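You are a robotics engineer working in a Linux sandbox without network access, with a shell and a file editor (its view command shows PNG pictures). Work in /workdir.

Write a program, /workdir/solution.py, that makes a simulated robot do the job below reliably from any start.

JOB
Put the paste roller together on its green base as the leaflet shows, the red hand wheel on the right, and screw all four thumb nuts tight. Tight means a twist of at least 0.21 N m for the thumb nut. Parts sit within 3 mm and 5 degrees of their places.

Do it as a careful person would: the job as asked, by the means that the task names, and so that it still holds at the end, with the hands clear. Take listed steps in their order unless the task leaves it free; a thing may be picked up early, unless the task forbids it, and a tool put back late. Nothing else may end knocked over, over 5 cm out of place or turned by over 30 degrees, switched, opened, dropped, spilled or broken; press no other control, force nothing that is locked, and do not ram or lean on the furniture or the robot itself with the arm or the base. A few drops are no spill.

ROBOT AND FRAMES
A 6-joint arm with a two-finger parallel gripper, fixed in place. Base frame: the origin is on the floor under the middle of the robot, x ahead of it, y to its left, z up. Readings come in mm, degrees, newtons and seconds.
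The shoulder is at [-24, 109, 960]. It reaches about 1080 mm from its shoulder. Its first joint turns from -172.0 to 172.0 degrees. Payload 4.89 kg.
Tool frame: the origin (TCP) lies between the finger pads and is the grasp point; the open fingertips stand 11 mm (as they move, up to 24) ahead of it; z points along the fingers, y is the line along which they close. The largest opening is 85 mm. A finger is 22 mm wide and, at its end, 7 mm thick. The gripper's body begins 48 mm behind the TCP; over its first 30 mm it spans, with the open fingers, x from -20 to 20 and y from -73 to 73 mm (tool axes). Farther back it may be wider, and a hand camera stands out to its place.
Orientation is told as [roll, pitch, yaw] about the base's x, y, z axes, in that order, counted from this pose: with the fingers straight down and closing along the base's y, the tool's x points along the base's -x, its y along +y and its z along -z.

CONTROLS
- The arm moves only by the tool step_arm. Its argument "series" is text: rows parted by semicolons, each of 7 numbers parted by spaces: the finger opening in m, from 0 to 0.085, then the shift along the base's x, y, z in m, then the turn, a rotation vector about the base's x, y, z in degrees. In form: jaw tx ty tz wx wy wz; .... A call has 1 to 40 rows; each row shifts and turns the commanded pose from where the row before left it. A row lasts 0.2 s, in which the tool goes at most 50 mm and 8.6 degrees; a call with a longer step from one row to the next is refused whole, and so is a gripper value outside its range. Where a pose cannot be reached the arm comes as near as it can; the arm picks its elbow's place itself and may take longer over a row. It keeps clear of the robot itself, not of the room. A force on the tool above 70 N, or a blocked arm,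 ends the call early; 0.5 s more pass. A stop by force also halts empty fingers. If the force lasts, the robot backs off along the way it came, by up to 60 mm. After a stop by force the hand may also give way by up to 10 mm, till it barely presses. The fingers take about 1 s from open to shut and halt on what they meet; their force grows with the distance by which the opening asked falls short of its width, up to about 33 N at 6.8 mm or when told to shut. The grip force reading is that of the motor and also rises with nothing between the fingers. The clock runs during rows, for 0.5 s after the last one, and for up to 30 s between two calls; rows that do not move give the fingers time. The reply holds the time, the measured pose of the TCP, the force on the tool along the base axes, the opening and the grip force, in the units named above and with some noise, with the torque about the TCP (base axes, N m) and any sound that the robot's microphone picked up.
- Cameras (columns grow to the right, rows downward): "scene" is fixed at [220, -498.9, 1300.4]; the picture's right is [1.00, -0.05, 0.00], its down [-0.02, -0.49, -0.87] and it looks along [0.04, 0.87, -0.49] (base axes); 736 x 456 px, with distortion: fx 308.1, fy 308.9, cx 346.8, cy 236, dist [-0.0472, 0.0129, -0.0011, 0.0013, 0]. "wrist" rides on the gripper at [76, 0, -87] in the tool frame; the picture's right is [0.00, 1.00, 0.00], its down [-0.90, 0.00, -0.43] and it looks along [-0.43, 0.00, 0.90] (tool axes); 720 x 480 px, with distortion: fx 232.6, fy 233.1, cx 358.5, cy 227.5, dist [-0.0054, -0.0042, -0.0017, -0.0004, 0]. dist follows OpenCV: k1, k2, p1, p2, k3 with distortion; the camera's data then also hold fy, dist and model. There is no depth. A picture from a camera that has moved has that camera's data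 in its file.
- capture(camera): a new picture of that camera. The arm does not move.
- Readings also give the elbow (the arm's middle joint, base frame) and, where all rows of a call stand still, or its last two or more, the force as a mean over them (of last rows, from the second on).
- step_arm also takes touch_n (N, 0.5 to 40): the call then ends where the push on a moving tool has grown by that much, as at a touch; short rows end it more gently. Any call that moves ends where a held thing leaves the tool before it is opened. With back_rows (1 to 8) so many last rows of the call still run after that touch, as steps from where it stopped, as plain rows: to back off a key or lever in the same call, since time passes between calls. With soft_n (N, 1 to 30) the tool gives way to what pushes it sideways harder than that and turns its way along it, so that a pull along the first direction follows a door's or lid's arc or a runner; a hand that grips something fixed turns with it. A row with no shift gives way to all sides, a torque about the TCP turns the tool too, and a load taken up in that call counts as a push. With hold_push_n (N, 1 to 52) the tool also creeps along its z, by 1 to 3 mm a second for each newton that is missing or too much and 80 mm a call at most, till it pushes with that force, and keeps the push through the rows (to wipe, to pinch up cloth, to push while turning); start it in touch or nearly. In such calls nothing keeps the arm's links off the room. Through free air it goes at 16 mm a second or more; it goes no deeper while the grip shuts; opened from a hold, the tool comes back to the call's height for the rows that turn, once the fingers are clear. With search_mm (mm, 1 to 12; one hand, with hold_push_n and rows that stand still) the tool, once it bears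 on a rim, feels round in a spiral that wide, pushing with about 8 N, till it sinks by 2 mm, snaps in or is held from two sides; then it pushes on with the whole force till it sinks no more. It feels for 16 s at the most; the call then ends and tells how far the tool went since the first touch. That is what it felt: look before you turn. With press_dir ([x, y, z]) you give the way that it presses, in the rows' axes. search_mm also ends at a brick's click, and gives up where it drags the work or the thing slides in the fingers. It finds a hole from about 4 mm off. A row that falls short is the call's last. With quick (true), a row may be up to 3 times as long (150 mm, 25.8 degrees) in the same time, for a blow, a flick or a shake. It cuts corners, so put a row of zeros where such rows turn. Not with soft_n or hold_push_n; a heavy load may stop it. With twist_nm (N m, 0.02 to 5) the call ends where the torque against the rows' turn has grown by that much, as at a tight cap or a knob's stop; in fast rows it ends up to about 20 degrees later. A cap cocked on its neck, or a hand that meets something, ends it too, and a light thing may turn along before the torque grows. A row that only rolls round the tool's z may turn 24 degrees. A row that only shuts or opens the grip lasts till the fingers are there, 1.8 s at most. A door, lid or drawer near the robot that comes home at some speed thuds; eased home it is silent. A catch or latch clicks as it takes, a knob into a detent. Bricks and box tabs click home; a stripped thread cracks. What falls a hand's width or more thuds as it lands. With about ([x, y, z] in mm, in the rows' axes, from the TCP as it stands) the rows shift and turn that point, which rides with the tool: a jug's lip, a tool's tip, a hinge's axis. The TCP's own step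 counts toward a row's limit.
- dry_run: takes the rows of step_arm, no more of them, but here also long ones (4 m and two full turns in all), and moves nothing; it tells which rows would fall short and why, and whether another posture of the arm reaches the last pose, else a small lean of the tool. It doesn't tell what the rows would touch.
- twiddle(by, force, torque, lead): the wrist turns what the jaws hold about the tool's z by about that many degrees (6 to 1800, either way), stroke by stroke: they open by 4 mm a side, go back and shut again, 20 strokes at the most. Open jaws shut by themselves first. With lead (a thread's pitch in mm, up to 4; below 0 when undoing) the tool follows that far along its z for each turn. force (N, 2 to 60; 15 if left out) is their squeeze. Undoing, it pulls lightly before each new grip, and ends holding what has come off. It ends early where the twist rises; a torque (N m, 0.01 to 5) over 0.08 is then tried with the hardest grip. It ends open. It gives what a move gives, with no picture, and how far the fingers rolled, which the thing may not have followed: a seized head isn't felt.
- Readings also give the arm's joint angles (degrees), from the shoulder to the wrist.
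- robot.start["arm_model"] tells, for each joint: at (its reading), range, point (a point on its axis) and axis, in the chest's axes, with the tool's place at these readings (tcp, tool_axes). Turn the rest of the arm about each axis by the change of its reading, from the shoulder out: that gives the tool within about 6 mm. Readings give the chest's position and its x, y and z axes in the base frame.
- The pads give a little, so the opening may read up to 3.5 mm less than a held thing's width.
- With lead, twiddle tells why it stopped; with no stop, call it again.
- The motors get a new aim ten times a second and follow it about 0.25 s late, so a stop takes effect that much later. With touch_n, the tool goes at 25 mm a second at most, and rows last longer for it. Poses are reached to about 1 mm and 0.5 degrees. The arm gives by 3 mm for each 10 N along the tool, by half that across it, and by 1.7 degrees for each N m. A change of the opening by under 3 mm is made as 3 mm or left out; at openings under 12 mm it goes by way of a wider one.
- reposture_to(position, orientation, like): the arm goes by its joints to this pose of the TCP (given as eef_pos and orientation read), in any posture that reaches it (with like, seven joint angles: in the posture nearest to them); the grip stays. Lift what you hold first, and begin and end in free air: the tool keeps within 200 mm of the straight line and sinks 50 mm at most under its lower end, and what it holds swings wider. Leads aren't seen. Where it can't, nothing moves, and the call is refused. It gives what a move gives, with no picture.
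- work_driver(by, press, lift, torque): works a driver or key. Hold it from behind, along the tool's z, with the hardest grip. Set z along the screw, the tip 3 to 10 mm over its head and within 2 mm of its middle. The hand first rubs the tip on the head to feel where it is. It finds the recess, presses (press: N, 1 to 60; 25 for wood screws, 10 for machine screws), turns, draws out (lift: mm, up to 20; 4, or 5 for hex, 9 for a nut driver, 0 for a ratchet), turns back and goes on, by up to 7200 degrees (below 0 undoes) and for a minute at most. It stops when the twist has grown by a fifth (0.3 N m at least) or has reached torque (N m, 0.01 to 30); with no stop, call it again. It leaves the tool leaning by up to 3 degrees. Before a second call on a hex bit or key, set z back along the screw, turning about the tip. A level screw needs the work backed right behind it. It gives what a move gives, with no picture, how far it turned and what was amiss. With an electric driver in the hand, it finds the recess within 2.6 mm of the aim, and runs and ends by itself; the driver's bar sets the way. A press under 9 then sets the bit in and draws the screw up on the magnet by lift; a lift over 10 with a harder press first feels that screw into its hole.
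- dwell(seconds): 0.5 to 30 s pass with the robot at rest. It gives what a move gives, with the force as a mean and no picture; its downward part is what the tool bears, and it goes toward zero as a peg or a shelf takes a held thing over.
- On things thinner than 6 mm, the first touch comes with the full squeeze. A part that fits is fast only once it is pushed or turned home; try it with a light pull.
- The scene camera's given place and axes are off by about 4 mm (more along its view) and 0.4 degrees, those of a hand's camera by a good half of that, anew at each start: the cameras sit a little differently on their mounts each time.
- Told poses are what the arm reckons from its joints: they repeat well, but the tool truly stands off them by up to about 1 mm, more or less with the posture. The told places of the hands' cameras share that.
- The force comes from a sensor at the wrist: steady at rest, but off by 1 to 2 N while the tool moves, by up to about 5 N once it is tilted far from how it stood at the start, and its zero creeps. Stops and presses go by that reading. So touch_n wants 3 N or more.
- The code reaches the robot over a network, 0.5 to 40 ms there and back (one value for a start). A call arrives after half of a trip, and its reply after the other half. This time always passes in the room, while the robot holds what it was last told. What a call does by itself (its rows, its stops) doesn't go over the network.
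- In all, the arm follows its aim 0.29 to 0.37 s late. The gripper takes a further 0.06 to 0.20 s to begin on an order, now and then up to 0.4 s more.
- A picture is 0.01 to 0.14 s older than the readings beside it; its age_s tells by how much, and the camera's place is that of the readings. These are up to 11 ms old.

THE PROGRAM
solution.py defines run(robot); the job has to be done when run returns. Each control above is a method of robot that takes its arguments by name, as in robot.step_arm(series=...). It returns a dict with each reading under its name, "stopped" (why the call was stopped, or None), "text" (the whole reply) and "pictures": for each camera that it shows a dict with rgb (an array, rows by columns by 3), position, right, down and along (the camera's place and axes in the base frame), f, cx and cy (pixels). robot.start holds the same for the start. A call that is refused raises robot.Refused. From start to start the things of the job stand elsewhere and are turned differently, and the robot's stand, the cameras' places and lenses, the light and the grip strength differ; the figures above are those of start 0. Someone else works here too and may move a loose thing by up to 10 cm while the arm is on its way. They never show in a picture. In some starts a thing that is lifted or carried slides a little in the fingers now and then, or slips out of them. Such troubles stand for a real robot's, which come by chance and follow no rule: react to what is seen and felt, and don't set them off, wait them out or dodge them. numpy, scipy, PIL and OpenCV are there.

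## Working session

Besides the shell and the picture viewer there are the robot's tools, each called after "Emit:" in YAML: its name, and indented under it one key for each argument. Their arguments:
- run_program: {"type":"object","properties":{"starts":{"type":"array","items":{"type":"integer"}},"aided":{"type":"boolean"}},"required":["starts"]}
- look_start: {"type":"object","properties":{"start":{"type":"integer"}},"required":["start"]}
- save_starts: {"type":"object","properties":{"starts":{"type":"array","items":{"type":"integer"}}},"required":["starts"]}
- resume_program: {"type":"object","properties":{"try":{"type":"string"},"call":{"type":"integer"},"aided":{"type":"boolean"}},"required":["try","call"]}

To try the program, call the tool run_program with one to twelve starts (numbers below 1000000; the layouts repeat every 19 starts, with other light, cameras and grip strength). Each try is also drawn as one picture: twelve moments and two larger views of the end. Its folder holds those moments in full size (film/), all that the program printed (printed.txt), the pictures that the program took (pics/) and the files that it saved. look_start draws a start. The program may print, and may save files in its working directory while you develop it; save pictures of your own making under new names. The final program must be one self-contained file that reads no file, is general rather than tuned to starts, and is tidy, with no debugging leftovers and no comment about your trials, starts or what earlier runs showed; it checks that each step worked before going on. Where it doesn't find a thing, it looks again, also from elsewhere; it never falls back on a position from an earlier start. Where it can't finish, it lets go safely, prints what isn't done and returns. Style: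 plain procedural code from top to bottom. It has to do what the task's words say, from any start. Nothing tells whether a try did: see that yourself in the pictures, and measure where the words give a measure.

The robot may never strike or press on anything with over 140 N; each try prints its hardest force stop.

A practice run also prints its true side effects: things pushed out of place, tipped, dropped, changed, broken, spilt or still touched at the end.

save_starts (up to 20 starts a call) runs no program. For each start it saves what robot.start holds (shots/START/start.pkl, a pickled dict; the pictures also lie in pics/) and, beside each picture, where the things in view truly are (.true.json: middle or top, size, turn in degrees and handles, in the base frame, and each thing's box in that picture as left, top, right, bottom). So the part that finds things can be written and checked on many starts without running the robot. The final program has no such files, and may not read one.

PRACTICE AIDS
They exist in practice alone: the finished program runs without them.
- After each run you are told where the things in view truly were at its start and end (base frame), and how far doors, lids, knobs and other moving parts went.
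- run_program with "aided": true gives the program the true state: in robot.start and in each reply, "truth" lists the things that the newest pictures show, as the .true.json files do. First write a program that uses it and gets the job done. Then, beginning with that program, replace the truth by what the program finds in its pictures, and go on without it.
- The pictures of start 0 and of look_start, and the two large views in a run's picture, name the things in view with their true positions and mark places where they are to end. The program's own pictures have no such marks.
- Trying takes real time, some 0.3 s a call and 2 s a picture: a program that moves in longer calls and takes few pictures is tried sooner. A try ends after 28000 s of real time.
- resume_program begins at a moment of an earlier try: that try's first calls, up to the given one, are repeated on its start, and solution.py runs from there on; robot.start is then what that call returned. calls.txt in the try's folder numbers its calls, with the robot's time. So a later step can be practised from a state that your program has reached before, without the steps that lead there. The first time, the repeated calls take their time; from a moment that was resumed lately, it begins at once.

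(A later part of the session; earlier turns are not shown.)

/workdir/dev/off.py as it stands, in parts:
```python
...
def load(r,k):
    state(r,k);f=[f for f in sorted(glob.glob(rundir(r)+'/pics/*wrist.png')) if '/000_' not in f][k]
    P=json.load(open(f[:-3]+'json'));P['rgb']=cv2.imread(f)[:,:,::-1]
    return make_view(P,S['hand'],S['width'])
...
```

Emit:
run_program:
  starts: [70,71,72,73,74,75,76,77,78,79,80,81]

```text
start 70: the program ran to its end; ended at 962 s after 471 calls; force stops 0; side effects: none; picture: runs/027_start70/film.png
truly, at the start (base frame, mm): paste roller base middle [828.0, 100.0, 804.0], turned -92.0 degrees; side cheek middle [841.0, -69.0, 781.0], turned -82.0 degrees; bearing block middle [589.0, 17.0, 753.0], turned -160.0 degrees; bridge middle [635.0, -109.0, 746.0], turned 107.0 degrees; side cheek middle [771.0, -135.0, 781.0], turned 65.0 degrees; bearing block middle [661.0, 11.0, 753.0], turned 94.0 degrees; bridge middle [712.0, -233.0, 746.0], turned -142.0 degrees; paste trough middle [691.0, 169.0, 754.0], turned -97.0 degrees; feed plate middle [937.0, -235.0, 753.0], turned -9.0 degrees; paste drum middle [773.0, 424.0, 772.0], turned 3.0 degrees; rubber roller middle [769.0, 348.0, 772.0], turned 3.0 degrees; scraper middle [772.0, 294.0, 762.0], turned 3.0 degrees; thumb nut middle [602.0, 338.0, 747.0], turned 118.0 degrees; thumb nut middle [602.0, 252.0, 747.0], turned -29.0 degrees; thumb nut middle [605.0, 140.0, 747.0], turned -137.0 degrees; thumb nut middle [593.0, -42.0, 747.0], turned 39.0 degrees
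truly, at the end (base frame, mm): paste roller base middle [828.0, 101.0, 804.0], turned -92.0 degrees; side cheek middle [843.0, 195.0, 797.0], turned -92.0 degrees; bridge middle [844.0, 195.0, 844.0], turned 88.0 degrees; side cheek middle [837.0, 6.0, 797.0], turned 88.0 degrees; bearing block middle [843.0, 196.0, 810.0], turned 89.0 degrees; bridge middle [837.0, 5.0, 844.0], turned -91.0 degrees; paste trough middle [841.0, 99.0, 770.0], turned -92.0 degrees; feed plate middle [789.0, 101.0, 798.0], turned -92.0 degrees; paste drum middle [840.0, 91.0, 792.0], turned -92.0 degrees; rubber roller middle [841.0, 100.0, 829.0], turned 88.0 degrees; scraper middle [867.0, 100.0, 797.0], turned 88.0 degrees; thumb nut middle [806.0, 196.0, 857.0], turned 112.0 degrees; thumb nut middle [882.0, 194.0, 857.0], turned -31.0 degrees; thumb nut middle [799.0, 6.0, 857.0], turned -133.0 degrees; thumb nut middle [875.0, 4.0, 857.0], turned 45.0 degrees; leaflet middle [1038.0, 93.0, 873.0], turned -92.0 degrees
The paste roller is together and its nuts are tight, at 0.42, 0.38, 0.39, 0.40 N m.

start 71: the program ran to its end; ended at 1068 s after 513 calls; force stops 0; side effects: none; picture: runs/027_start71/film.png
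truly, at the start (base frame, mm): paste roller base middle [862.0, 159.0, 804.0], turned -94.0 degrees; side cheek middle [905.0, -47.0, 781.0], turned -91.0 degrees; bearing block middle [687.0, -129.0, 753.0], turned -55.0 degrees; bridge middle [772.0, -30.0, 746.0], turned 108.0 degrees; side cheek middle [1011.0, -156.0, 781.0], turned 166.0 degrees; bearing block middle [637.0, -40.0, 753.0], turned -120.0 degrees; bridge middle [898.0, -106.0, 746.0], turned -108.0 degrees; paste trough middle [725.0, 212.0, 754.0], turned -90.0 degrees; feed plate middle [803.0, -215.0, 753.0], turned -11.0 degrees; paste drum middle [857.0, 452.0, 772.0], turned -1.0 degrees; rubber roller middle [847.0, 376.0, 772.0], turned -1.0 degrees; scraper middle [847.0, 322.0, 762.0], turned -1.0 degrees; thumb nut middle [655.0, 311.0, 747.0], turned -108.0 degrees; thumb nut middle [647.0, 160.0, 747.0], turned 28.0 degrees; thumb nut middle [718.0, 98.0, 747.0], turned -145.0 degrees; thumb nut middle [798.0, -117.0, 747.0], turned -16.0 degrees
truly, at the end (base frame, mm): paste roller base middle [861.0, 159.0, 804.0], turned -94.0 degrees; side cheek middle [881.0, 254.0, 797.0], turned -94.0 degrees; bearing block middle [867.0, 64.0, 810.0], turned 86.0 degrees; bridge middle [867.0, 64.0, 844.0], turned 86.0 degrees; side cheek middle [867.0, 64.0, 797.0], turned 86.0 degrees; bearing block middle [881.0, 254.0, 810.0], turned -94.0 degrees; bridge middle [881.0, 253.0, 844.0], turned -94.0 degrees; paste trough middle [874.0, 158.0, 770.0], turned 86.0 degrees; feed plate middle [823.0, 163.0, 798.0], turned -94.0 degrees; paste drum middle [873.0, 150.0, 792.0], turned -94.0 degrees; rubber roller middle [874.0, 159.0, 829.0], turned 86.0 degrees; scraper middle [900.0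, 157.0, 797.0], turned 86.0 degrees; thumb nut middle [918.0, 251.0, 857.0], turned -103.0 degrees; thumb nut middle [829.0, 66.0, 857.0], turned 7.0 degrees; thumb nut middle [905.0, 61.0, 857.0], turned -167.0 degrees; thumb nut middle [842.0, 256.0, 857.0], turned -32.0 degrees
The block has slipped out of the fingers.
The paste roller is together and its nuts are tight, at 0.36, 0.39, 0.35, 0.36 N m.

start 72: the program ran to its end; ended at 1048 s after 514 calls; force stops 0; side effects: none; picture: runs/027_start72/film.png
truly, at the start (base frame, mm): paste roller base middle [767.0, 40.0, 804.0], turned -90.0 degrees; side cheek middle [741.0, -189.0, 781.0], turned -90.0 degrees; bearing block middle [636.0, -18.0, 753.0], turned -117.0 degrees; bridge middle [676.0, -138.0, 746.0], turned -93.0 degrees; side cheek middle [652.0, -371.0, 781.0], turned 102.0 degrees; bearing block middle [654.0, -85.0, 753.0], turned 50.0 degrees; bridge middle [558.0, -264.0, 746.0], turned -70.0 degrees; paste trough middle [629.0, 100.0, 754.0], turned -90.0 degrees; feed plate middle [756.0, -282.0, 753.0], turned 6.0 degrees; paste drum middle [715.0, 330.0, 772.0], turned 3.0 degrees; rubber roller middle [711.0, 253.0, 772.0], turned 3.0 degrees; scraper middle [713.0, 200.0, 762.0], turned 3.0 degrees; thumb nut middle [559.0, 193.0, 747.0], turned 24.0 degrees; thumb nut middle [532.0, 60.0, 747.0], turned -30.0 degrees; thumb nut middle [574.0, -59.0, 747.0], turned 83.0 degrees; thumb nut middle [544.0, -4.0, 747.0], turned 43.0 degrees
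truly, at the end (base frame, mm): paste roller base middle [767.0, 40.0, 804.0], turned -90.0 degrees; side cheek middle [780.0, 135.0, 797.0], turned -90.0 degrees; bearing block middle [780.0, 135.0, 810.0], turned -90.0 degrees; bridge middle [780.0, 136.0, 844.0], turned -90.0 degrees; side cheek middle [780.0, -55.0, 797.0], turned 90.0 degrees; bearing block middle [780.0, -55.0, 810.0], turned 90.0 degrees; bridge middle [780.0, -56.0, 844.0], turned -90.0 degrees; paste trough middle [780.0, 40.0, 770.0], turned 90.0 degrees; feed plate middle [730.0, 40.0, 798.0], turned -90.0 degrees; paste drum middle [781.0, 32.0, 792.0], turned -90.0 degrees; rubber roller middle [780.0, 41.0, 829.0], turned 90.0 degrees; scraper middle [807.0, 40.0, 797.0], turned 90.0 degrees; thumb nut middle [818.0, 135.0, 857.0], turned 20.0 degrees; thumb nut middle [742.0, -55.0, 857.0], turned -24.0 degrees; thumb nut middle [742.0, 135.0, 857.0], turned 85.0 degrees; thumb nut middle [818.0, -55.0, 857.0], turned 54.0 degrees
The paste roller is together and its nuts are tight, at 0.33, 0.34, 0.37, 0.37 N m.

start 73: the program ran to its end; ended at 1040 s after 506 calls; force stops 0; side effects: none; picture: runs/027_start73/film.png
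truly, at the start (base frame, mm): paste roller base middle [856.0, 206.0, 804.0], turned -88.0 degrees; side cheek middle [976.0, -90.0, 781.0], turned 170.0 degrees; bearing block middle [648.0, 430.0, 753.0], turned 119.0 degrees; bridge middle [873.0, -90.0, 746.0], turned 85.0 degrees; side cheek middle [918.0, -1.0, 781.0], turned 84.0 degrees; bearing block middle [813.0, 19.0, 753.0], turned 102.0 degrees; bridge middle [689.0, -98.0, 746.0], turned 135.0 degrees; paste trough middle [715.0, 274.0, 754.0], turned -92.0 degrees; feed plate middle [793.0, -194.0, 753.0], turned -1.0 degrees; paste drum middle [804.0, 519.0, 772.0], turned -2.0 degrees; rubber roller middle [793.0, 443.0, 772.0], turned -2.0 degrees; scraper middle [792.0, 390.0, 762.0], turned -2.0 degrees; thumb nut middle [643.0, 338.0, 747.0], turned 23.0 degrees; thumb nut middle [644.0, 273.0, 747.0], turned -125.0 degrees; thumb nut middle [643.0, 207.0, 747.0], turned 163.0 degrees; thumb nut middle [669.0, 102.0, 747.0], turned 63.0 degrees
truly, at the end (base frame, mm): paste roller base middle [855.0, 206.0, 804.0], turned -88.0 degrees; side cheek middle [872.0, 112.0, 797.0], turned 92.0 degrees; bearing block middle [872.0, 111.0, 810.0], turned 93.0 degrees; bridge middle [865.0, 301.0, 844.0], turned 92.0 degrees; side cheek middle [865.0, 301.0, 797.0], turned 92.0 degrees; bearing block middle [865.0, 301.0, 810.0], turned 92.0 degrees; bridge middle [872.0, 112.0, 844.0], turned 92.0 degrees; paste trough middle [868.0, 206.0, 770.0], turned 92.0 degrees; feed plate middle [818.0, 205.0, 798.0], turned -88.0 degrees; paste drum middle [869.0, 198.0, 792.0], turned -88.0 degrees; rubber roller middle [868.0, 206.0, 829.0], turned -88.0 degrees; scraper middle [895.0, 207.0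, 797.0], turned -88.0 degrees; thumb nut middle [903.0, 303.0, 857.0], turned -20.0 degrees; thumb nut middle [827.0, 300.0, 857.0], turned -169.0 degrees; thumb nut middle [833.0, 110.0, 857.0], turned 113.0 degrees; thumb nut middle [909.0, 113.0, 857.0], turned 9.0 degrees
The paste roller is together and its nuts are tight, at 0.45, 0.49, 0.45, 0.43 N m.

start 74: the program ran to its end; ended at 1218 s after 554 calls; force stops 0; side effects: none; picture: runs/027_start74/film.png
truly, at the start (base frame, mm): paste roller base middle [907.0, 169.0, 804.0], turned -89.0 degrees; side cheek middle [915.0, -41.0, 781.0], turned 85.0 degrees; bearing block middle [686.0, -36.0, 753.0], turned 98.0 degrees; bridge middle [858.0, 6.0, 746.0], turned -88.0 degrees; side cheek middle [957.0, -99.0, 781.0], turned -86.0 degrees; bearing block middle [700.0, -95.0, 753.0], turned -113.0 degrees; bridge middle [790.0, -84.0, 746.0], turned -121.0 degrees; paste trough middle [771.0, 213.0, 754.0], turned -85.0 degrees; feed plate middle [857.0, -237.0, 753.0], turned 19.0 degrees; paste drum middle [869.0, 459.0, 772.0], turned 0.0 degrees; rubber roller middle [861.0, 383.0, 772.0], turned 0.0 degrees; scraper middle [861.0, 329.0, 762.0], turned 0.0 degrees; thumb nut middle [702.0, 333.0, 747.0], turned 176.0 degrees; thumb nut middle [703.0, 193.0, 747.0], turned 77.0 degrees; thumb nut middle [758.0, 52.0, 747.0], turned 68.0 degrees; thumb nut middle [692.0, 51.0, 747.0], turned 104.0 degrees
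truly, at the end (base frame, mm): paste roller base middle [907.0, 169.0, 804.0], turned -89.0 degrees; side cheek middle [922.0, 74.0, 797.0], turned 91.0 degrees; bearing block middle [922.0, 74.0, 810.0], turned 91.0 degrees; bridge middle [922.0, 74.0, 844.0], turned -89.0 degrees; side cheek middle [918.0, 264.0, 797.0], turned -89.0 degrees; bearing block middle [919.0, 264.0, 810.0], turned -88.0 degrees; bridge middle [919.0, 264.0, 844.0], turned -89.0 degrees; paste trough middle [920.0, 169.0, 770.0], turned -89.0 degrees; feed plate middle [869.0, 168.0, 798.0], turned -89.0 degrees; paste drum middle [921.0, 161.0, 792.0], turned -89.0 degrees; rubber roller middle [920.0, 169.0, 829.0], turned -89.0 degrees; scraper middle [946.0, 169.0, 797.0], turned 91.0 degrees; thumb nut middle [959.0, 75.0, 857.0], turned 119.0 degrees; thumb nut middle [880.0, 263.0, 857.0], turned 50.0 degrees; thumb nut middle [956.0, 265.0, 857.0], turned 17.0 degrees; thumb nut middle [883.0, 73.0, 857.0], turned 49.0 degrees
The paste roller is together and its nuts are tight, at 0.30, 0.39, 0.40, 0.30 N m.

start 75: the program ran to its end; ended at 976 s after 492 calls; force stops 0; side effects: none; picture: runs/027_start75/film.png
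truly, at the start (base frame, mm): paste roller base middle [822.0, 101.0, 804.0], turned -93.0 degrees; side cheek middle [819.0, -127.0, 781.0], turned -44.0 degrees; bearing block middle [699.0, -46.0, 753.0], turned -96.0 degrees; bridge middle [629.0, -114.0, 746.0], turned -96.0 degrees; side cheek middle [951.0, -217.0, 781.0], turned -164.0 degrees; bearing block middle [687.0, 4.0, 753.0], turned -54.0 degrees; bridge middle [695.0, -158.0, 746.0], turned -90.0 degrees; paste trough middle [693.0, 147.0, 754.0], turned -90.0 degrees; feed plate middle [715.0, -246.0, 753.0], turned 16.0 degrees; paste drum middle [777.0, 411.0, 772.0], turned -6.0 degrees; rubber roller middle [761.0, 337.0, 772.0], turned -6.0 degrees; scraper middle [755.0, 283.0, 762.0], turned -6.0 degrees; thumb nut middle [615.0, 277.0, 747.0], turned 29.0 degrees; thumb nut middle [590.0, 108.0, 747.0], turned 28.0 degrees; thumb nut middle [619.0, 36.0, 747.0], turned 64.0 degrees; thumb nut middle [598.0, -58.0, 747.0], turned 102.0 degrees
truly, at the end (base frame, mm): paste roller base middle [822.0, 101.0, 804.0], turned -93.0 degrees; side cheek middle [840.0, 195.0, 797.0], turned -93.0 degrees; bearing block middle [840.0, 195.0, 810.0], turned -93.0 degrees; bridge middle [840.0, 194.0, 844.0], turned -93.0 degrees; side cheek middle [829.0, 5.0, 797.0], turned -93.0 degrees; bridge middle [830.0, 6.0, 844.0], turned -93.0 degrees; paste trough middle [834.0, 99.0, 770.0], turned 87.0 degrees; feed plate middle [784.0, 103.0, 798.0], turned -93.0 degrees; paste drum middle [835.0, 93.0, 792.0], turned -93.0 degrees; rubber roller middle [835.0, 100.0, 829.0], turned 87.0 degrees; scraper middle [861.0, 99.0, 797.0], turned 87.0 degrees; thumb nut middle [791.0, 7.0, 857.0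], turned 4.0 degrees; thumb nut middle [802.0, 197.0, 857.0], turned 13.0 degrees; thumb nut middle [877.0, 193.0, 857.0], turned 46.0 degrees; thumb nut middle [867.0, 3.0, 857.0], turned 80.0 degrees; leaflet middle [1034.0, 87.0, 873.0], turned -89.0 degrees
The paste roller is together and its nuts are tight, at 0.39, 0.36, 0.38, 0.36 N m.

start 76: the program ran to its end; ended at 1022 s after 502 calls; force stops 0; side effects: none; picture: runs/027_start76/film.png
truly, at the start (base frame, mm): paste roller base middle [788.0, 159.0, 804.0], turned -93.0 degrees; side cheek middle [760.0, -13.0, 781.0], turned -83.0 degrees; bearing block middle [671.0, 119.0, 753.0], turned -89.0 degrees; bridge middle [658.0, -208.0, 746.0], turned 52.0 degrees; side cheek middle [738.0, -90.0, 781.0], turned -75.0 degrees; bearing block middle [640.0, 35.0, 753.0], turned 165.0 degrees; bridge middle [571.0, -62.0, 746.0], turned -108.0 degrees; paste trough middle [631.0, 228.0, 754.0], turned 101.0 degrees; feed plate middle [832.0, -218.0, 753.0], turned 173.0 degrees; paste drum middle [736.0, 470.0, 772.0], turned -8.0 degrees; rubber roller middle [717.0, 396.0, 772.0], turned -8.0 degrees; scraper middle [710.0, 343.0, 762.0], turned -8.0 degrees; thumb nut middle [518.0, 326.0, 747.0], turned -81.0 degrees; thumb nut middle [537.0, 189.0, 747.0], turned 14.0 degrees; thumb nut middle [617.0, 99.0, 747.0], turned -128.0 degrees; thumb nut middle [580.0, 35.0, 747.0], turned 49.0 degrees
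truly, at the end (base frame, mm): paste roller base middle [787.0, 159.0, 804.0], turned -93.0 degrees; side cheek middle [805.0, 253.0, 797.0], turned -93.0 degrees; bearing block middle [805.0, 253.0, 810.0], turned -93.0 degrees; bridge middle [795.0, 63.0, 844.0], turned 87.0 degrees; side cheek middle [795.0, 64.0, 797.0], turned -93.0 degrees; bridge middle [805.0, 254.0, 844.0], turned -94.0 degrees; paste trough middle [800.0, 158.0, 770.0], turned -93.0 degrees; feed plate middle [749.0, 161.0, 798.0], turned -93.0 degrees; paste drum middle [800.0, 150.0, 792.0], turned -93.0 degrees; rubber roller middle [800.0, 159.0, 829.0], turned 87.0 degrees; scraper middle [826.0, 157.0, 797.0], turned 87.0 degrees; thumb nut middle [833.0, 61.0, 857.0], turned -73.0 degrees; thumb nut middle [767.0, 255.0, 857.0], turned 6.0 degrees; thumb nut middle [757.0, 66.0, 857.0], turned -134.0 degrees; thumb nut middle [843.0, 251.0, 857.0], turned 45.0 degrees; leaflet middle [992.0, 162.0, 873.0], turned -90.0 degrees
The block has slipped out of the fingers.
The paste roller is together and its nuts are tight, at 0.37, 0.45, 0.37, 0.42 N m.

start 77: the program ran to its end; ended at 1282 s after 574 calls; force stops 0; side effects: none; picture: runs/027_start77/film.png
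truly, at the start (base frame, mm): paste roller base middle [926.0, 80.0, 804.0], turned -87.0 degrees; side cheek middle [950.0, -92.0, 781.0], turned -90.0 degrees; bearing block middle [804.0, -8.0, 753.0], turned 122.0 degrees; bridge middle [759.0, -112.0, 746.0], turned 170.0 degrees; side cheek middle [978.0, -188.0, 781.0], turned -86.0 degrees; bearing block middle [755.0, -24.0, 753.0], turned -76.0 degrees; bridge middle [832.0, -136.0, 746.0], turned 16.0 degrees; paste trough middle [767.0, 155.0, 754.0], turned -91.0 degrees; feed plate middle [776.0, -243.0, 753.0], turned 176.0 degrees; paste drum middle [827.0, 390.0, 772.0], turned -4.0 degrees; rubber roller middle [814.0, 315.0, 772.0], turned -4.0 degrees; scraper middle [810.0, 261.0, 762.0], turned -4.0 degrees; thumb nut middle [694.0, 187.0, 747.0], turned -167.0 degrees; thumb nut middle [754.0, 56.0, 747.0], turned -87.0 degrees; thumb nut middle [682.0, 61.0, 747.0], turned -107.0 degrees; thumb nut middle [691.0, -15.0, 747.0], turned -70.0 degrees
truly, at the end (base frame, mm): paste roller base middle [926.0, 80.0, 804.0], turned -87.0 degrees; side cheek middle [933.0, 175.0, 797.0], turned -87.0 degrees; bearing block middle [933.0, 175.0, 810.0], turned 93.0 degrees; bridge middle [944.0, -14.0, 844.0], turned 94.0 degrees; side cheek middle [944.0, -14.0, 797.0], turned -87.0 degrees; bearing block middle [944.0, -14.0, 810.0], turned -87.0 degrees; bridge middle [933.0, 176.0, 844.0], turned 93.0 degrees; paste trough middle [939.0, 80.0, 770.0], turned 93.0 degrees; feed plate middle [888.0, 77.0, 798.0], turned -87.0 degrees; paste drum middle [939.0, 72.0, 792.0], turned -86.0 degrees; rubber roller middle [939.0, 80.0, 829.0], turned -86.0 degrees; scraper middle [965.0, 81.0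, 797.0], turned -87.0 degrees; thumb nut middle [895.0, 173.0, 857.0], turned 166.0 degrees; thumb nut middle [971.0, 178.0, 857.0], turned -126.0 degrees; thumb nut middle [982.0, -12.0, 857.0], turned -163.0 degrees; thumb nut middle [906.0, -16.0, 857.0], turned -97.0 degrees
The paste roller is together and its nuts are tight, at 0.38, 0.37, 0.39, 0.38 N m.

start 78: the program ran to its end; ended at 1034 s after 516 calls; force stops 0; side effects: none; picture: runs/027_start78/film.png
truly, at the start (base frame, mm): paste roller base middle [734.0, 167.0, 804.0], turned -86.0 degrees; side cheek middle [699.0, -56.0, 781.0], turned -174.0 degrees; bearing block middle [507.0, -120.0, 753.0], turned 16.0 degrees; bridge middle [562.0, -57.0, 746.0], turned -81.0 degrees; side cheek middle [799.0, -153.0, 781.0], turned 70.0 degrees; bearing block middle [476.0, 254.0, 753.0], turned 99.0 degrees; bridge middle [610.0, -143.0, 746.0], turned -96.0 degrees; paste trough middle [572.0, 176.0, 754.0], turned -93.0 degrees; feed plate middle [574.0, -250.0, 753.0], turned 13.0 degrees; paste drum middle [669.0, 470.0, 772.0], turned -4.0 degrees; rubber roller middle [655.0, 395.0, 772.0], turned -4.0 degrees; scraper middle [651.0, 341.0, 762.0], turned -4.0 degrees; thumb nut middle [537.0, 285.0, 747.0], turned -136.0 degrees; thumb nut middle [479.0, 178.0, 747.0], turned -170.0 degrees; thumb nut middle [495.0, 2.0, 747.0], turned -28.0 degrees; thumb nut middle [612.0, 27.0, 747.0], turned -177.0 degrees
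truly, at the end (base frame, mm): paste roller base middle [733.0, 167.0, 804.0], turned -86.0 degrees; side cheek middle [752.0, 73.0, 797.0], turned -86.0 degrees; bearing block middle [752.0, 74.0, 810.0], turned 94.0 degrees; bridge middle [752.0, 74.0, 844.0], turned -86.0 degrees; side cheek middle [739.0, 263.0, 797.0], turned 94.0 degrees; bearing block middle [738.0, 264.0, 810.0], turned 94.0 degrees; bridge middle [739.0, 263.0, 844.0], turned -86.0 degrees; paste trough middle [746.0, 168.0, 770.0], turned 94.0 degrees; feed plate middle [694.0, 165.0, 798.0], turned -86.0 degrees; paste drum middle [746.0, 161.0, 792.0], turned -86.0 degrees; rubber roller middle [745.0, 168.0, 829.0], turned -86.0 degrees; scraper middle [771.0, 170.0, 797.0], turned -86.0 degrees; thumb nut middle [777.0, 265.0, 857.0], turned -160.0 degrees; thumb nut middle [714.0, 71.0, 857.0], turned 172.0 degrees; thumb nut middle [701.0, 260.0, 857.0], turned -52.0 degrees; thumb nut middle [790.0, 76.0, 857.0], turned 163.0 degrees
The paste roller is together and its nuts are tight, at 0.29, 0.38, 0.37, 0.31 N m.

start 79: the program ran to its end; ended at 1359 s after 658 calls; force stops 0; side effects: none; picture: runs/027_start79/film.png
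truly, at the start (base frame, mm): paste roller base middle [784.0, 141.0, 804.0], turned -91.0 degrees; side cheek middle [726.0, -253.0, 781.0], turned 82.0 degrees; bearing block middle [726.0, -45.0, 753.0], turned -84.0 degrees; bridge middle [637.0, -35.0, 746.0], turned 121.0 degrees; side cheek middle [876.0, -117.0, 781.0], turned -91.0 degrees; bearing block middle [804.0, -33.0, 753.0], turned 57.0 degrees; bridge middle [580.0, -101.0, 746.0], turned -90.0 degrees; paste trough middle [629.0, 194.0, 754.0], turned -104.0 degrees; feed plate middle [724.0, -177.0, 753.0], turned -1.0 degrees; paste drum middle [675.0, 442.0, 772.0], turned 11.0 degrees; rubber roller middle [681.0, 366.0, 772.0], turned 11.0 degrees; scraper middle [691.0, 313.0, 762.0], turned 11.0 degrees; thumb nut middle [535.0, 280.0, 747.0], turned -121.0 degrees; thumb nut middle [538.0, 196.0, 747.0], turned 105.0 degrees; thumb nut middle [543.0, 137.0, 747.0], turned -62.0 degrees; thumb nut middle [575.0, 54.0, 747.0], turned -73.0 degrees
truly, at the end (base frame, mm): paste roller base middle [784.0, 141.0, 804.0], turned -91.0 degrees; side cheek middle [795.0, 46.0, 797.0], turned 89.0 degrees; bearing block middle [796.0, 45.0, 810.0], turned 90.0 degrees; bridge middle [796.0, 45.0, 844.0], turned 89.0 degrees; side cheek middle [798.0, 235.0, 797.0], turned -91.0 degrees; bearing block middle [798.0, 235.0, 810.0], turned -91.0 degrees; bridge middle [798.0, 235.0, 844.0], turned -91.0 degrees; paste trough middle [797.0, 141.0, 770.0], turned -91.0 degrees; feed plate middle [746.0, 142.0, 798.0], turned -91.0 degrees; paste drum middle [796.0, 132.0, 792.0], turned -91.0 degrees; rubber roller middle [797.0, 141.0, 829.0], turned 89.0 degrees; scraper middle [823.0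, 140.0, 797.0], turned -91.0 degrees; thumb nut middle [759.0, 236.0, 857.0], turned -131.0 degrees; thumb nut middle [757.0, 46.0, 857.0], turned 122.0 degrees; thumb nut middle [835.0, 235.0, 857.0], turned -60.0 degrees; thumb nut middle [833.0, 45.0, 857.0], turned -99.0 degrees
The scraper has slipped out of the fingers.
The scraper has slipped out of the fingers.
The block has slipped out of the fingers.
The block has slipped out of the fingers.
The nut has slipped out of the fingers.
The paste roller is together and its nuts are tight, at 0.37, 0.37, 0.31, 0.29 N m.

start 80: the program ran to its end; ended at 1080 s after 515 calls; force stops 0; side effects: none; picture: runs/027_start80/film.png
truly, at the start (base frame, mm): paste roller base middle [812.0, 164.0, 804.0], turned -93.0 degrees; side cheek middle [833.0, -34.0, 781.0], turned -74.0 degrees; bearing block middle [631.0, 90.0, 753.0], turned -167.0 degrees; bridge middle [692.0, -57.0, 746.0], turned -90.0 degrees; side cheek middle [724.0, -104.0, 781.0], turned -101.0 degrees; bearing block middle [615.0, -110.0, 753.0], turned 42.0 degrees; bridge middle [716.0, -164.0, 746.0], turned 105.0 degrees; paste trough middle [669.0, 210.0, 754.0], turned -85.0 degrees; feed plate middle [930.0, -214.0, 753.0], turned -3.0 degrees; paste drum middle [692.0, 457.0, 772.0], turned 0.0 degrees; rubber roller middle [684.0, 381.0, 772.0], turned 0.0 degrees; scraper middle [684.0, 327.0, 762.0], turned 0.0 degrees; thumb nut middle [596.0, 232.0, 747.0], turned -78.0 degrees; thumb nut middle [586.0, 166.0, 747.0], turned -87.0 degrees; thumb nut middle [649.0, -13.0, 747.0], turned -173.0 degrees; thumb nut middle [600.0, 31.0, 747.0], turned 163.0 degrees
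truly, at the end (base frame, mm): paste roller base middle [812.0, 164.0, 804.0], turned -93.0 degrees; side cheek middle [819.0, 69.0, 797.0], turned -93.0 degrees; bearing block middle [819.0, 68.0, 810.0], turned -93.0 degrees; bridge middle [830.0, 259.0, 844.0], turned -93.0 degrees; side cheek middle [830.0, 259.0, 797.0], turned -93.0 degrees; bearing block middle [830.0, 259.0, 810.0], turned 86.0 degrees; bridge middle [819.0, 69.0, 844.0], turned 87.0 degrees; paste trough middle [825.0, 163.0, 770.0], turned 87.0 degrees; feed plate middle [774.0, 167.0, 798.0], turned -93.0 degrees; paste drum middle [825.0, 156.0, 792.0], turned -93.0 degrees; rubber roller middle [825.0, 164.0, 829.0], turned 87.0 degrees; scraper middle [851.0, 162.0, 797.0], turned 87.0 degrees; thumb nut middle [781.0, 71.0, 857.0], turned -97.0 degrees; thumb nut middle [868.0, 256.0, 857.0], turned -100.0 degrees; thumb nut middle [857.0, 67.0, 857.0], turned -174.0 degrees; thumb nut middle [792.0, 261.0, 857.0], turned 149.0 degrees
The feed plate has slipped out of the fingers.
The paste roller is together and its nuts are tight, at 0.37, 0.37, 0.46, 0.40 N m.

start 81: the program ran to its end; ended at 1017 s after 493 calls; force stops 0; side effects: none; picture: runs/027_start81/film.png
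truly, at the start (base frame, mm): paste roller base middle [727.0, 126.0, 804.0], turned -88.0 degrees; side cheek middle [750.0, -42.0, 781.0], turned -90.0 degrees; bearing block middle [505.0, -71.0, 753.0], turned -131.0 degrees; bridge middle [620.0, -67.0, 746.0], turned 83.0 degrees; side cheek middle [833.0, -122.0, 781.0], turned -89.0 degrees; bearing block middle [576.0, -7.0, 753.0], turned -141.0 degrees; bridge middle [850.0, -194.0, 746.0], turned 84.0 degrees; paste trough middle [586.0, 210.0, 754.0], turned -95.0 degrees; feed plate middle [654.0, -187.0, 753.0], turned -5.0 degrees; paste drum middle [716.0, 452.0, 772.0], turned -10.0 degrees; rubber roller middle [694.0, 378.0, 772.0], turned -10.0 degrees; scraper middle [532.0, 400.0, 752.0], turned 85.0 degrees; thumb nut middle [495.0, 255.0, 747.0], turned -64.0 degrees; thumb nut middle [487.0, 143.0, 747.0], turned 75.0 degrees; thumb nut middle [557.0, 90.0, 747.0], turned 83.0 degrees; thumb nut middle [503.0, -16.0, 747.0], turned 116.0 degrees
truly, at the end (base frame, mm): paste roller base middle [727.0, 126.0, 804.0], turned -88.0 degrees; side cheek middle [737.0, 221.0, 797.0], turned -88.0 degrees; bearing block middle [737.0, 220.0, 810.0], turned -88.0 degrees; bridge middle [743.0, 31.0, 844.0], turned 92.0 degrees; side cheek middle [743.0, 30.0, 797.0], turned -88.0 degrees; bearing block middle [742.0, 31.0, 810.0], turned -88.0 degrees; bridge middle [737.0, 221.0, 844.0], turned 92.0 degrees; paste trough middle [740.0, 126.0, 770.0], turned 91.0 degrees; feed plate middle [689.0, 125.0, 798.0], turned -88.0 degrees; paste drum middle [740.0, 117.0, 792.0], turned -88.0 degrees; rubber roller middle [739.0, 126.0, 829.0], turned -88.0 degrees; scraper middle [766.0,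 127.0, 797.0], turned -88.0 degrees; thumb nut middle [699.0, 220.0, 857.0], turned -99.0 degrees; thumb nut middle [780.0, 32.0, 857.0], turned 51.0 degrees; thumb nut middle [775.0, 222.0, 857.0], turned 54.0 degrees; thumb nut middle [704.0, 30.0, 857.0], turned 91.0 degrees
The paste roller is together and its nuts are tight, at 0.37, 0.36, 0.37, 0.38 N m.
```

```bash
cd /workdir && diff solution.py final_v2.py && echo same && ls runs/027_start70 runs/027_start70/film && ls runs/027_start70/pics | tail -12 && for s in 70 71 72 73 74 75 76 77 78 79 80 81; do echo "-- $s"; cat runs/027_start$s/printed.txt; done
```

```text
same
runs/027_start70:
calls.txt
film
film.png
pics
printed.txt
solution.py

runs/027_start70/film:
00_0s.png
01_31s.png
02_96s.png
03_129s.png
04_169s.png
05_241s.png
06_302s.png
07_420s.png
08_519s.png
09_642s.png
10_879s.png
11_962s.png
444_wrist.json
444_wrist.png
447_wrist.json
447_wrist.png
450_wrist.json
450_wrist.png
457_wrist.json
457_wrist.png
515_wrist.json
515_wrist.png
518_wrist.json
518_wrist.png
-- 70
The paste roller is together and its nuts are tight, at 0.42, 0.38, 0.39, 0.40 N m.
-- 71
The block has slipped out of the fingers.
The paste roller is together and its nuts are tight, at 0.36, 0.39, 0.35, 0.36 N m.
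-- 72
The paste roller is together and its nuts are tight, at 0.33, 0.34, 0.37, 0.37 N m.
-- 73
The paste roller is together and its nuts are tight, at 0.45, 0.49, 0.45, 0.43 N m.
-- 74
The paste roller is together and its nuts are tight, at 0.30, 0.39, 0.40, 0.30 N m.
-- 75
The paste roller is together and its nuts are tight, at 0.39, 0.36, 0.38, 0.36 N m.
-- 76
The block has slipped out of the fingers.
The paste roller is together and its nuts are tight, at 0.37, 0.45, 0.37, 0.42 N m.
-- 77
The paste roller is together and its nuts are tight, at 0.38, 0.37, 0.39, 0.38 N m.
-- 78
The paste roller is together and its nuts are tight, at 0.29, 0.38, 0.37, 0.31 N m.
-- 79
The scraper has slipped out of the fingers.
The scraper has slipped out of the fingers.
The block has slipped out of the fingers.
The block has slipped out of the fingers.
The nut has slipped out of the fingers.
The paste roller is together and its nuts are tight, at 0.37, 0.37, 0.31, 0.29 N m.
-- 80
The feed plate has slipped out of the fingers.
The paste roller is together and its nuts are tight, at 0.37, 0.37, 0.46, 0.40 N m.
-- 81
The paste roller is together and its nuts are tight, at 0.37, 0.36, 0.37, 0.38 N m.
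```

View /workdir/runs/027_start70/film.png

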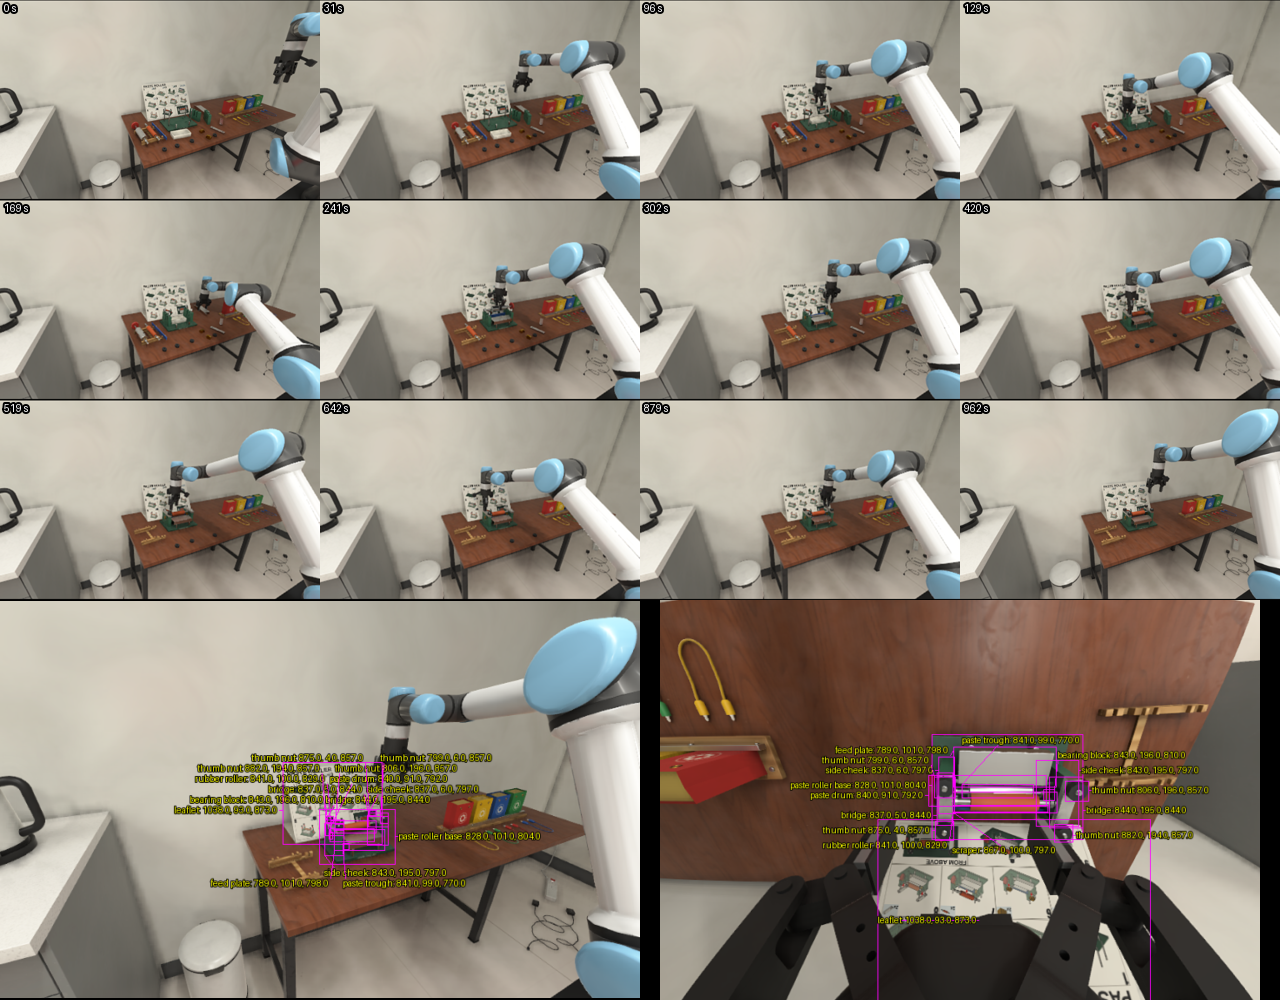

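View /workdir/runs/027_start79/film.png

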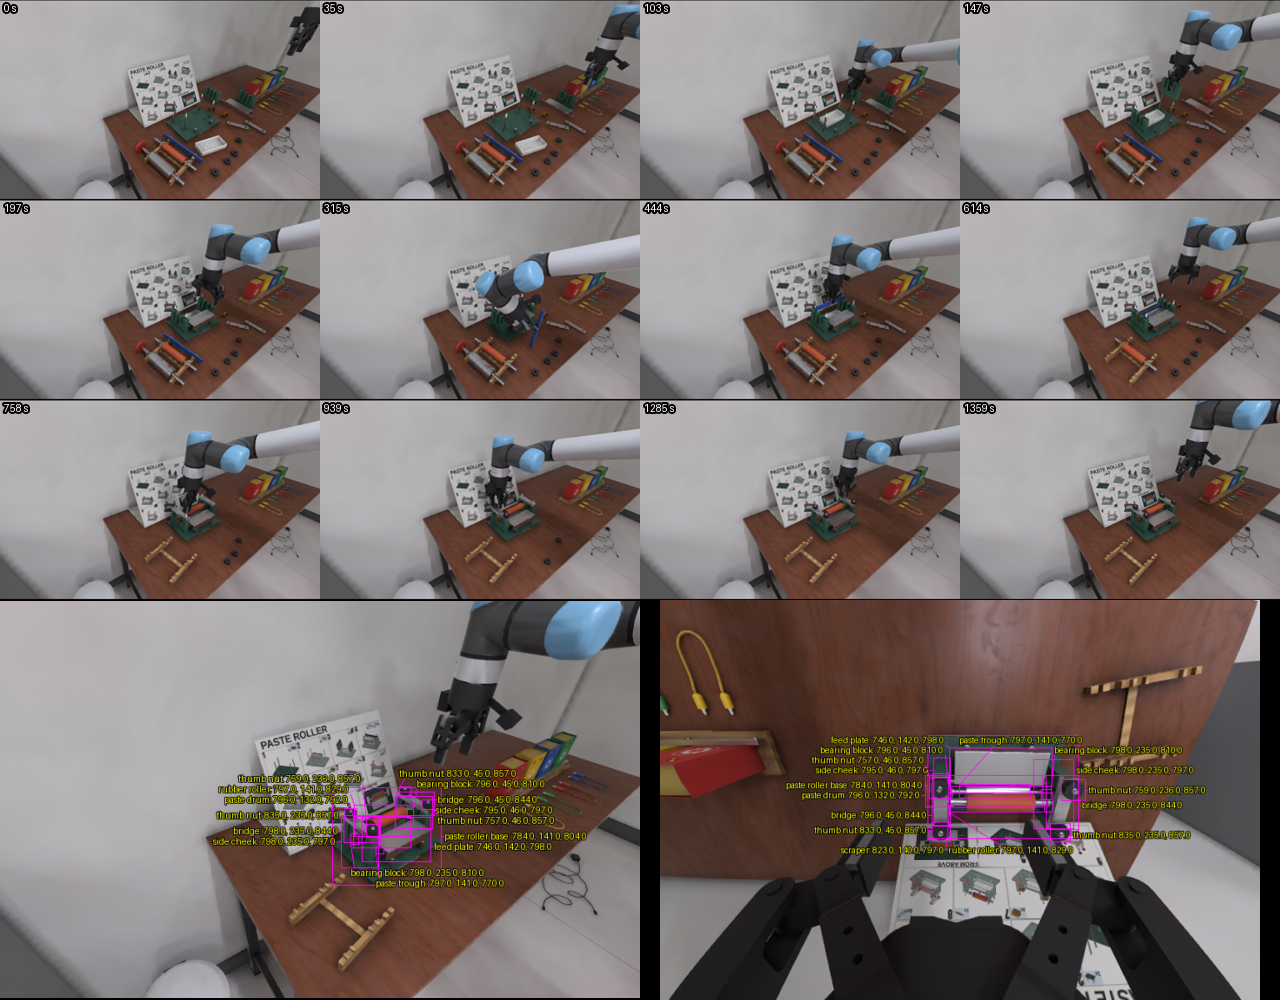

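```bash
cd /workdir && python - <<'E'
import json,glob,os,numpy as np
seats={70:(837,6),75:(829,5),76:(795,64)}
for s,(x,y) in seats.items():
    print('--',s)
    for f in sorted(glob.glob(f'runs/027_start{s}/pics/*_wrist.json')):
        d=json.load(open(f)); p=np.array(d['position'])
        n=int(os.path.basename(f)[:3])
        if 100<n<260 and np.hypot(p[0]-x,p[1]-y)<130: print(n,p.round(),end='; ')
    print()
print(d.keys())
E
```

```text
-- 70
109 [864.  24. 971.]; 116 [ 865.   24. 1009.]; 158 [762.   6. 976.]; 165 [ 762.    6. 1008.]; 174 [839.  23. 960.]; 180 [ 840.   23. 1008.]; 204 [763.   8. 995.]; 211 [ 762.    6. 1008.]; 
-- 75
115 [857.  23. 969.]; 121 [ 856.   23. 1006.]; 163 [754.   9. 974.]; 169 [ 760.    9. 1010.]; 178 [831.  24. 959.]; 185 [ 831.   25. 1007.]; 210 [753.   8. 995.]; 217 [ 755.   10. 1008.]; 
-- 76
104 [ 744.   86. 1007.]; 113 [822.  82. 970.]; 120 [ 822.   82. 1008.]; 148 [ 674.   95. 1018.]; 182 [718.  67. 975.]; 188 [ 718.   68. 1008.]; 197 [795.  82. 960.]; 204 [ 796.   82. 1008.]; 228 [718.  68. 997.]; 237 [ 720.   67. 1009.]; 
dict_keys(['position', 'right', 'down', 'along', 'f', 'cx', 'cy', 'fy', 'dist', 'model', 'age_s'])
```

```bash
cd /workdir && python - <<'E'
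import json,numpy as np,cv2
rows=[]
for s,(x,y),ns in ((70,(837,6),(174,180)),(75,(829,5),(178,185)),(76,(795,64),(197,204))):
    col=[]
    for n in ns:
        d=json.load(open(f'runs/027_start{s}/pics/{n}_wrist.json'))
        im=cv2.imread(f'runs/027_start{s}/pics/{n}_wrist.png')
        v=np.array([x,y,823])-d['position']
        u=int(d['cx']+d['f']*(v@d['right'])/(v@d['along'])); w=int(d['cy']+d['fy']*(v@d['down'])/(v@d['along']))
        c=cv2.resize(im[w-70:w+70,u-70:u+70],None,fx=3,fy=3,interpolation=cv2.INTER_CUBIC)
        cv2.drawMarker(c,(210,210),(255,0,255),cv2.MARKER_CROSS,10,1)
        cv2.putText(c,f'{s}/{n}',(5,20),0,0.7,(0,255,255),2)
        col.append(c)
    rows.append(np.vstack(col))
cv2.imwrite('v/right_blocks_027.png',np.hstack(rows))
E
```

```text
(no output)
```

View /workdir/v/right_blocks_027.png

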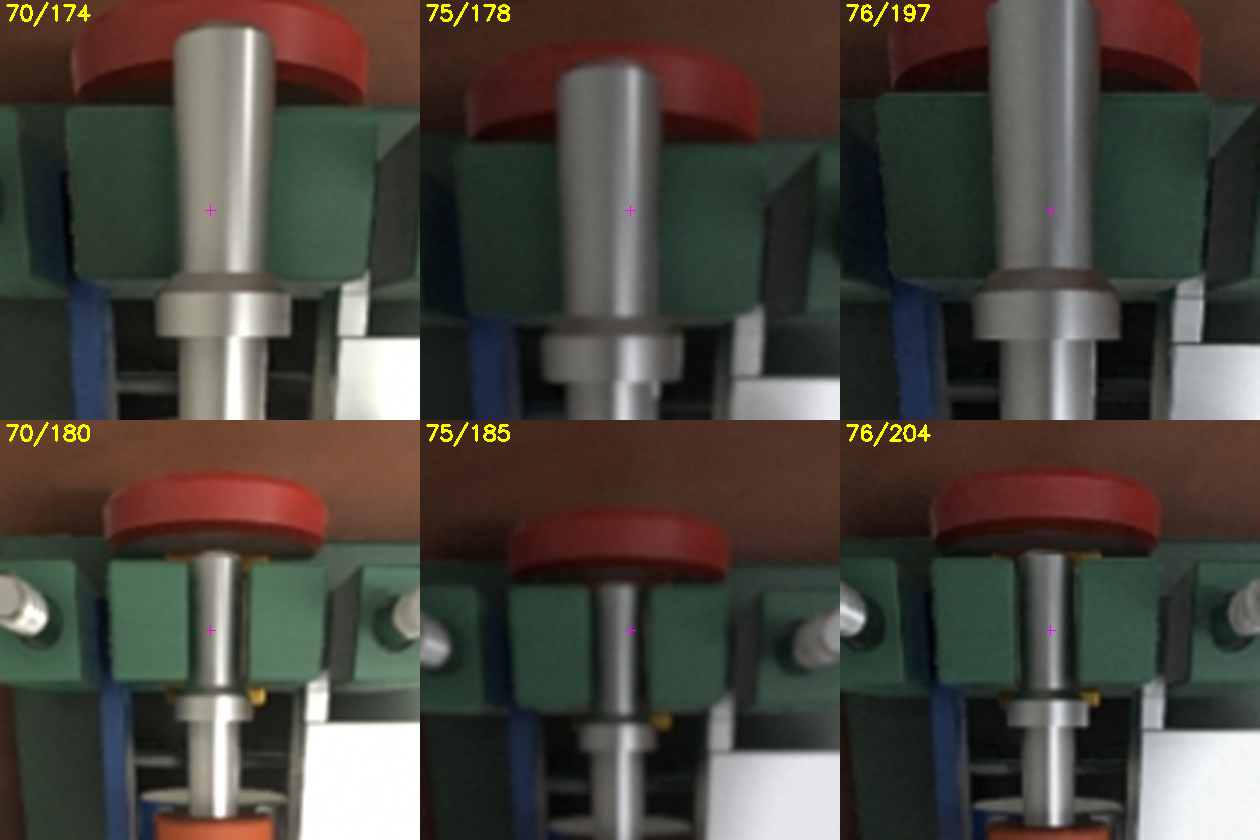

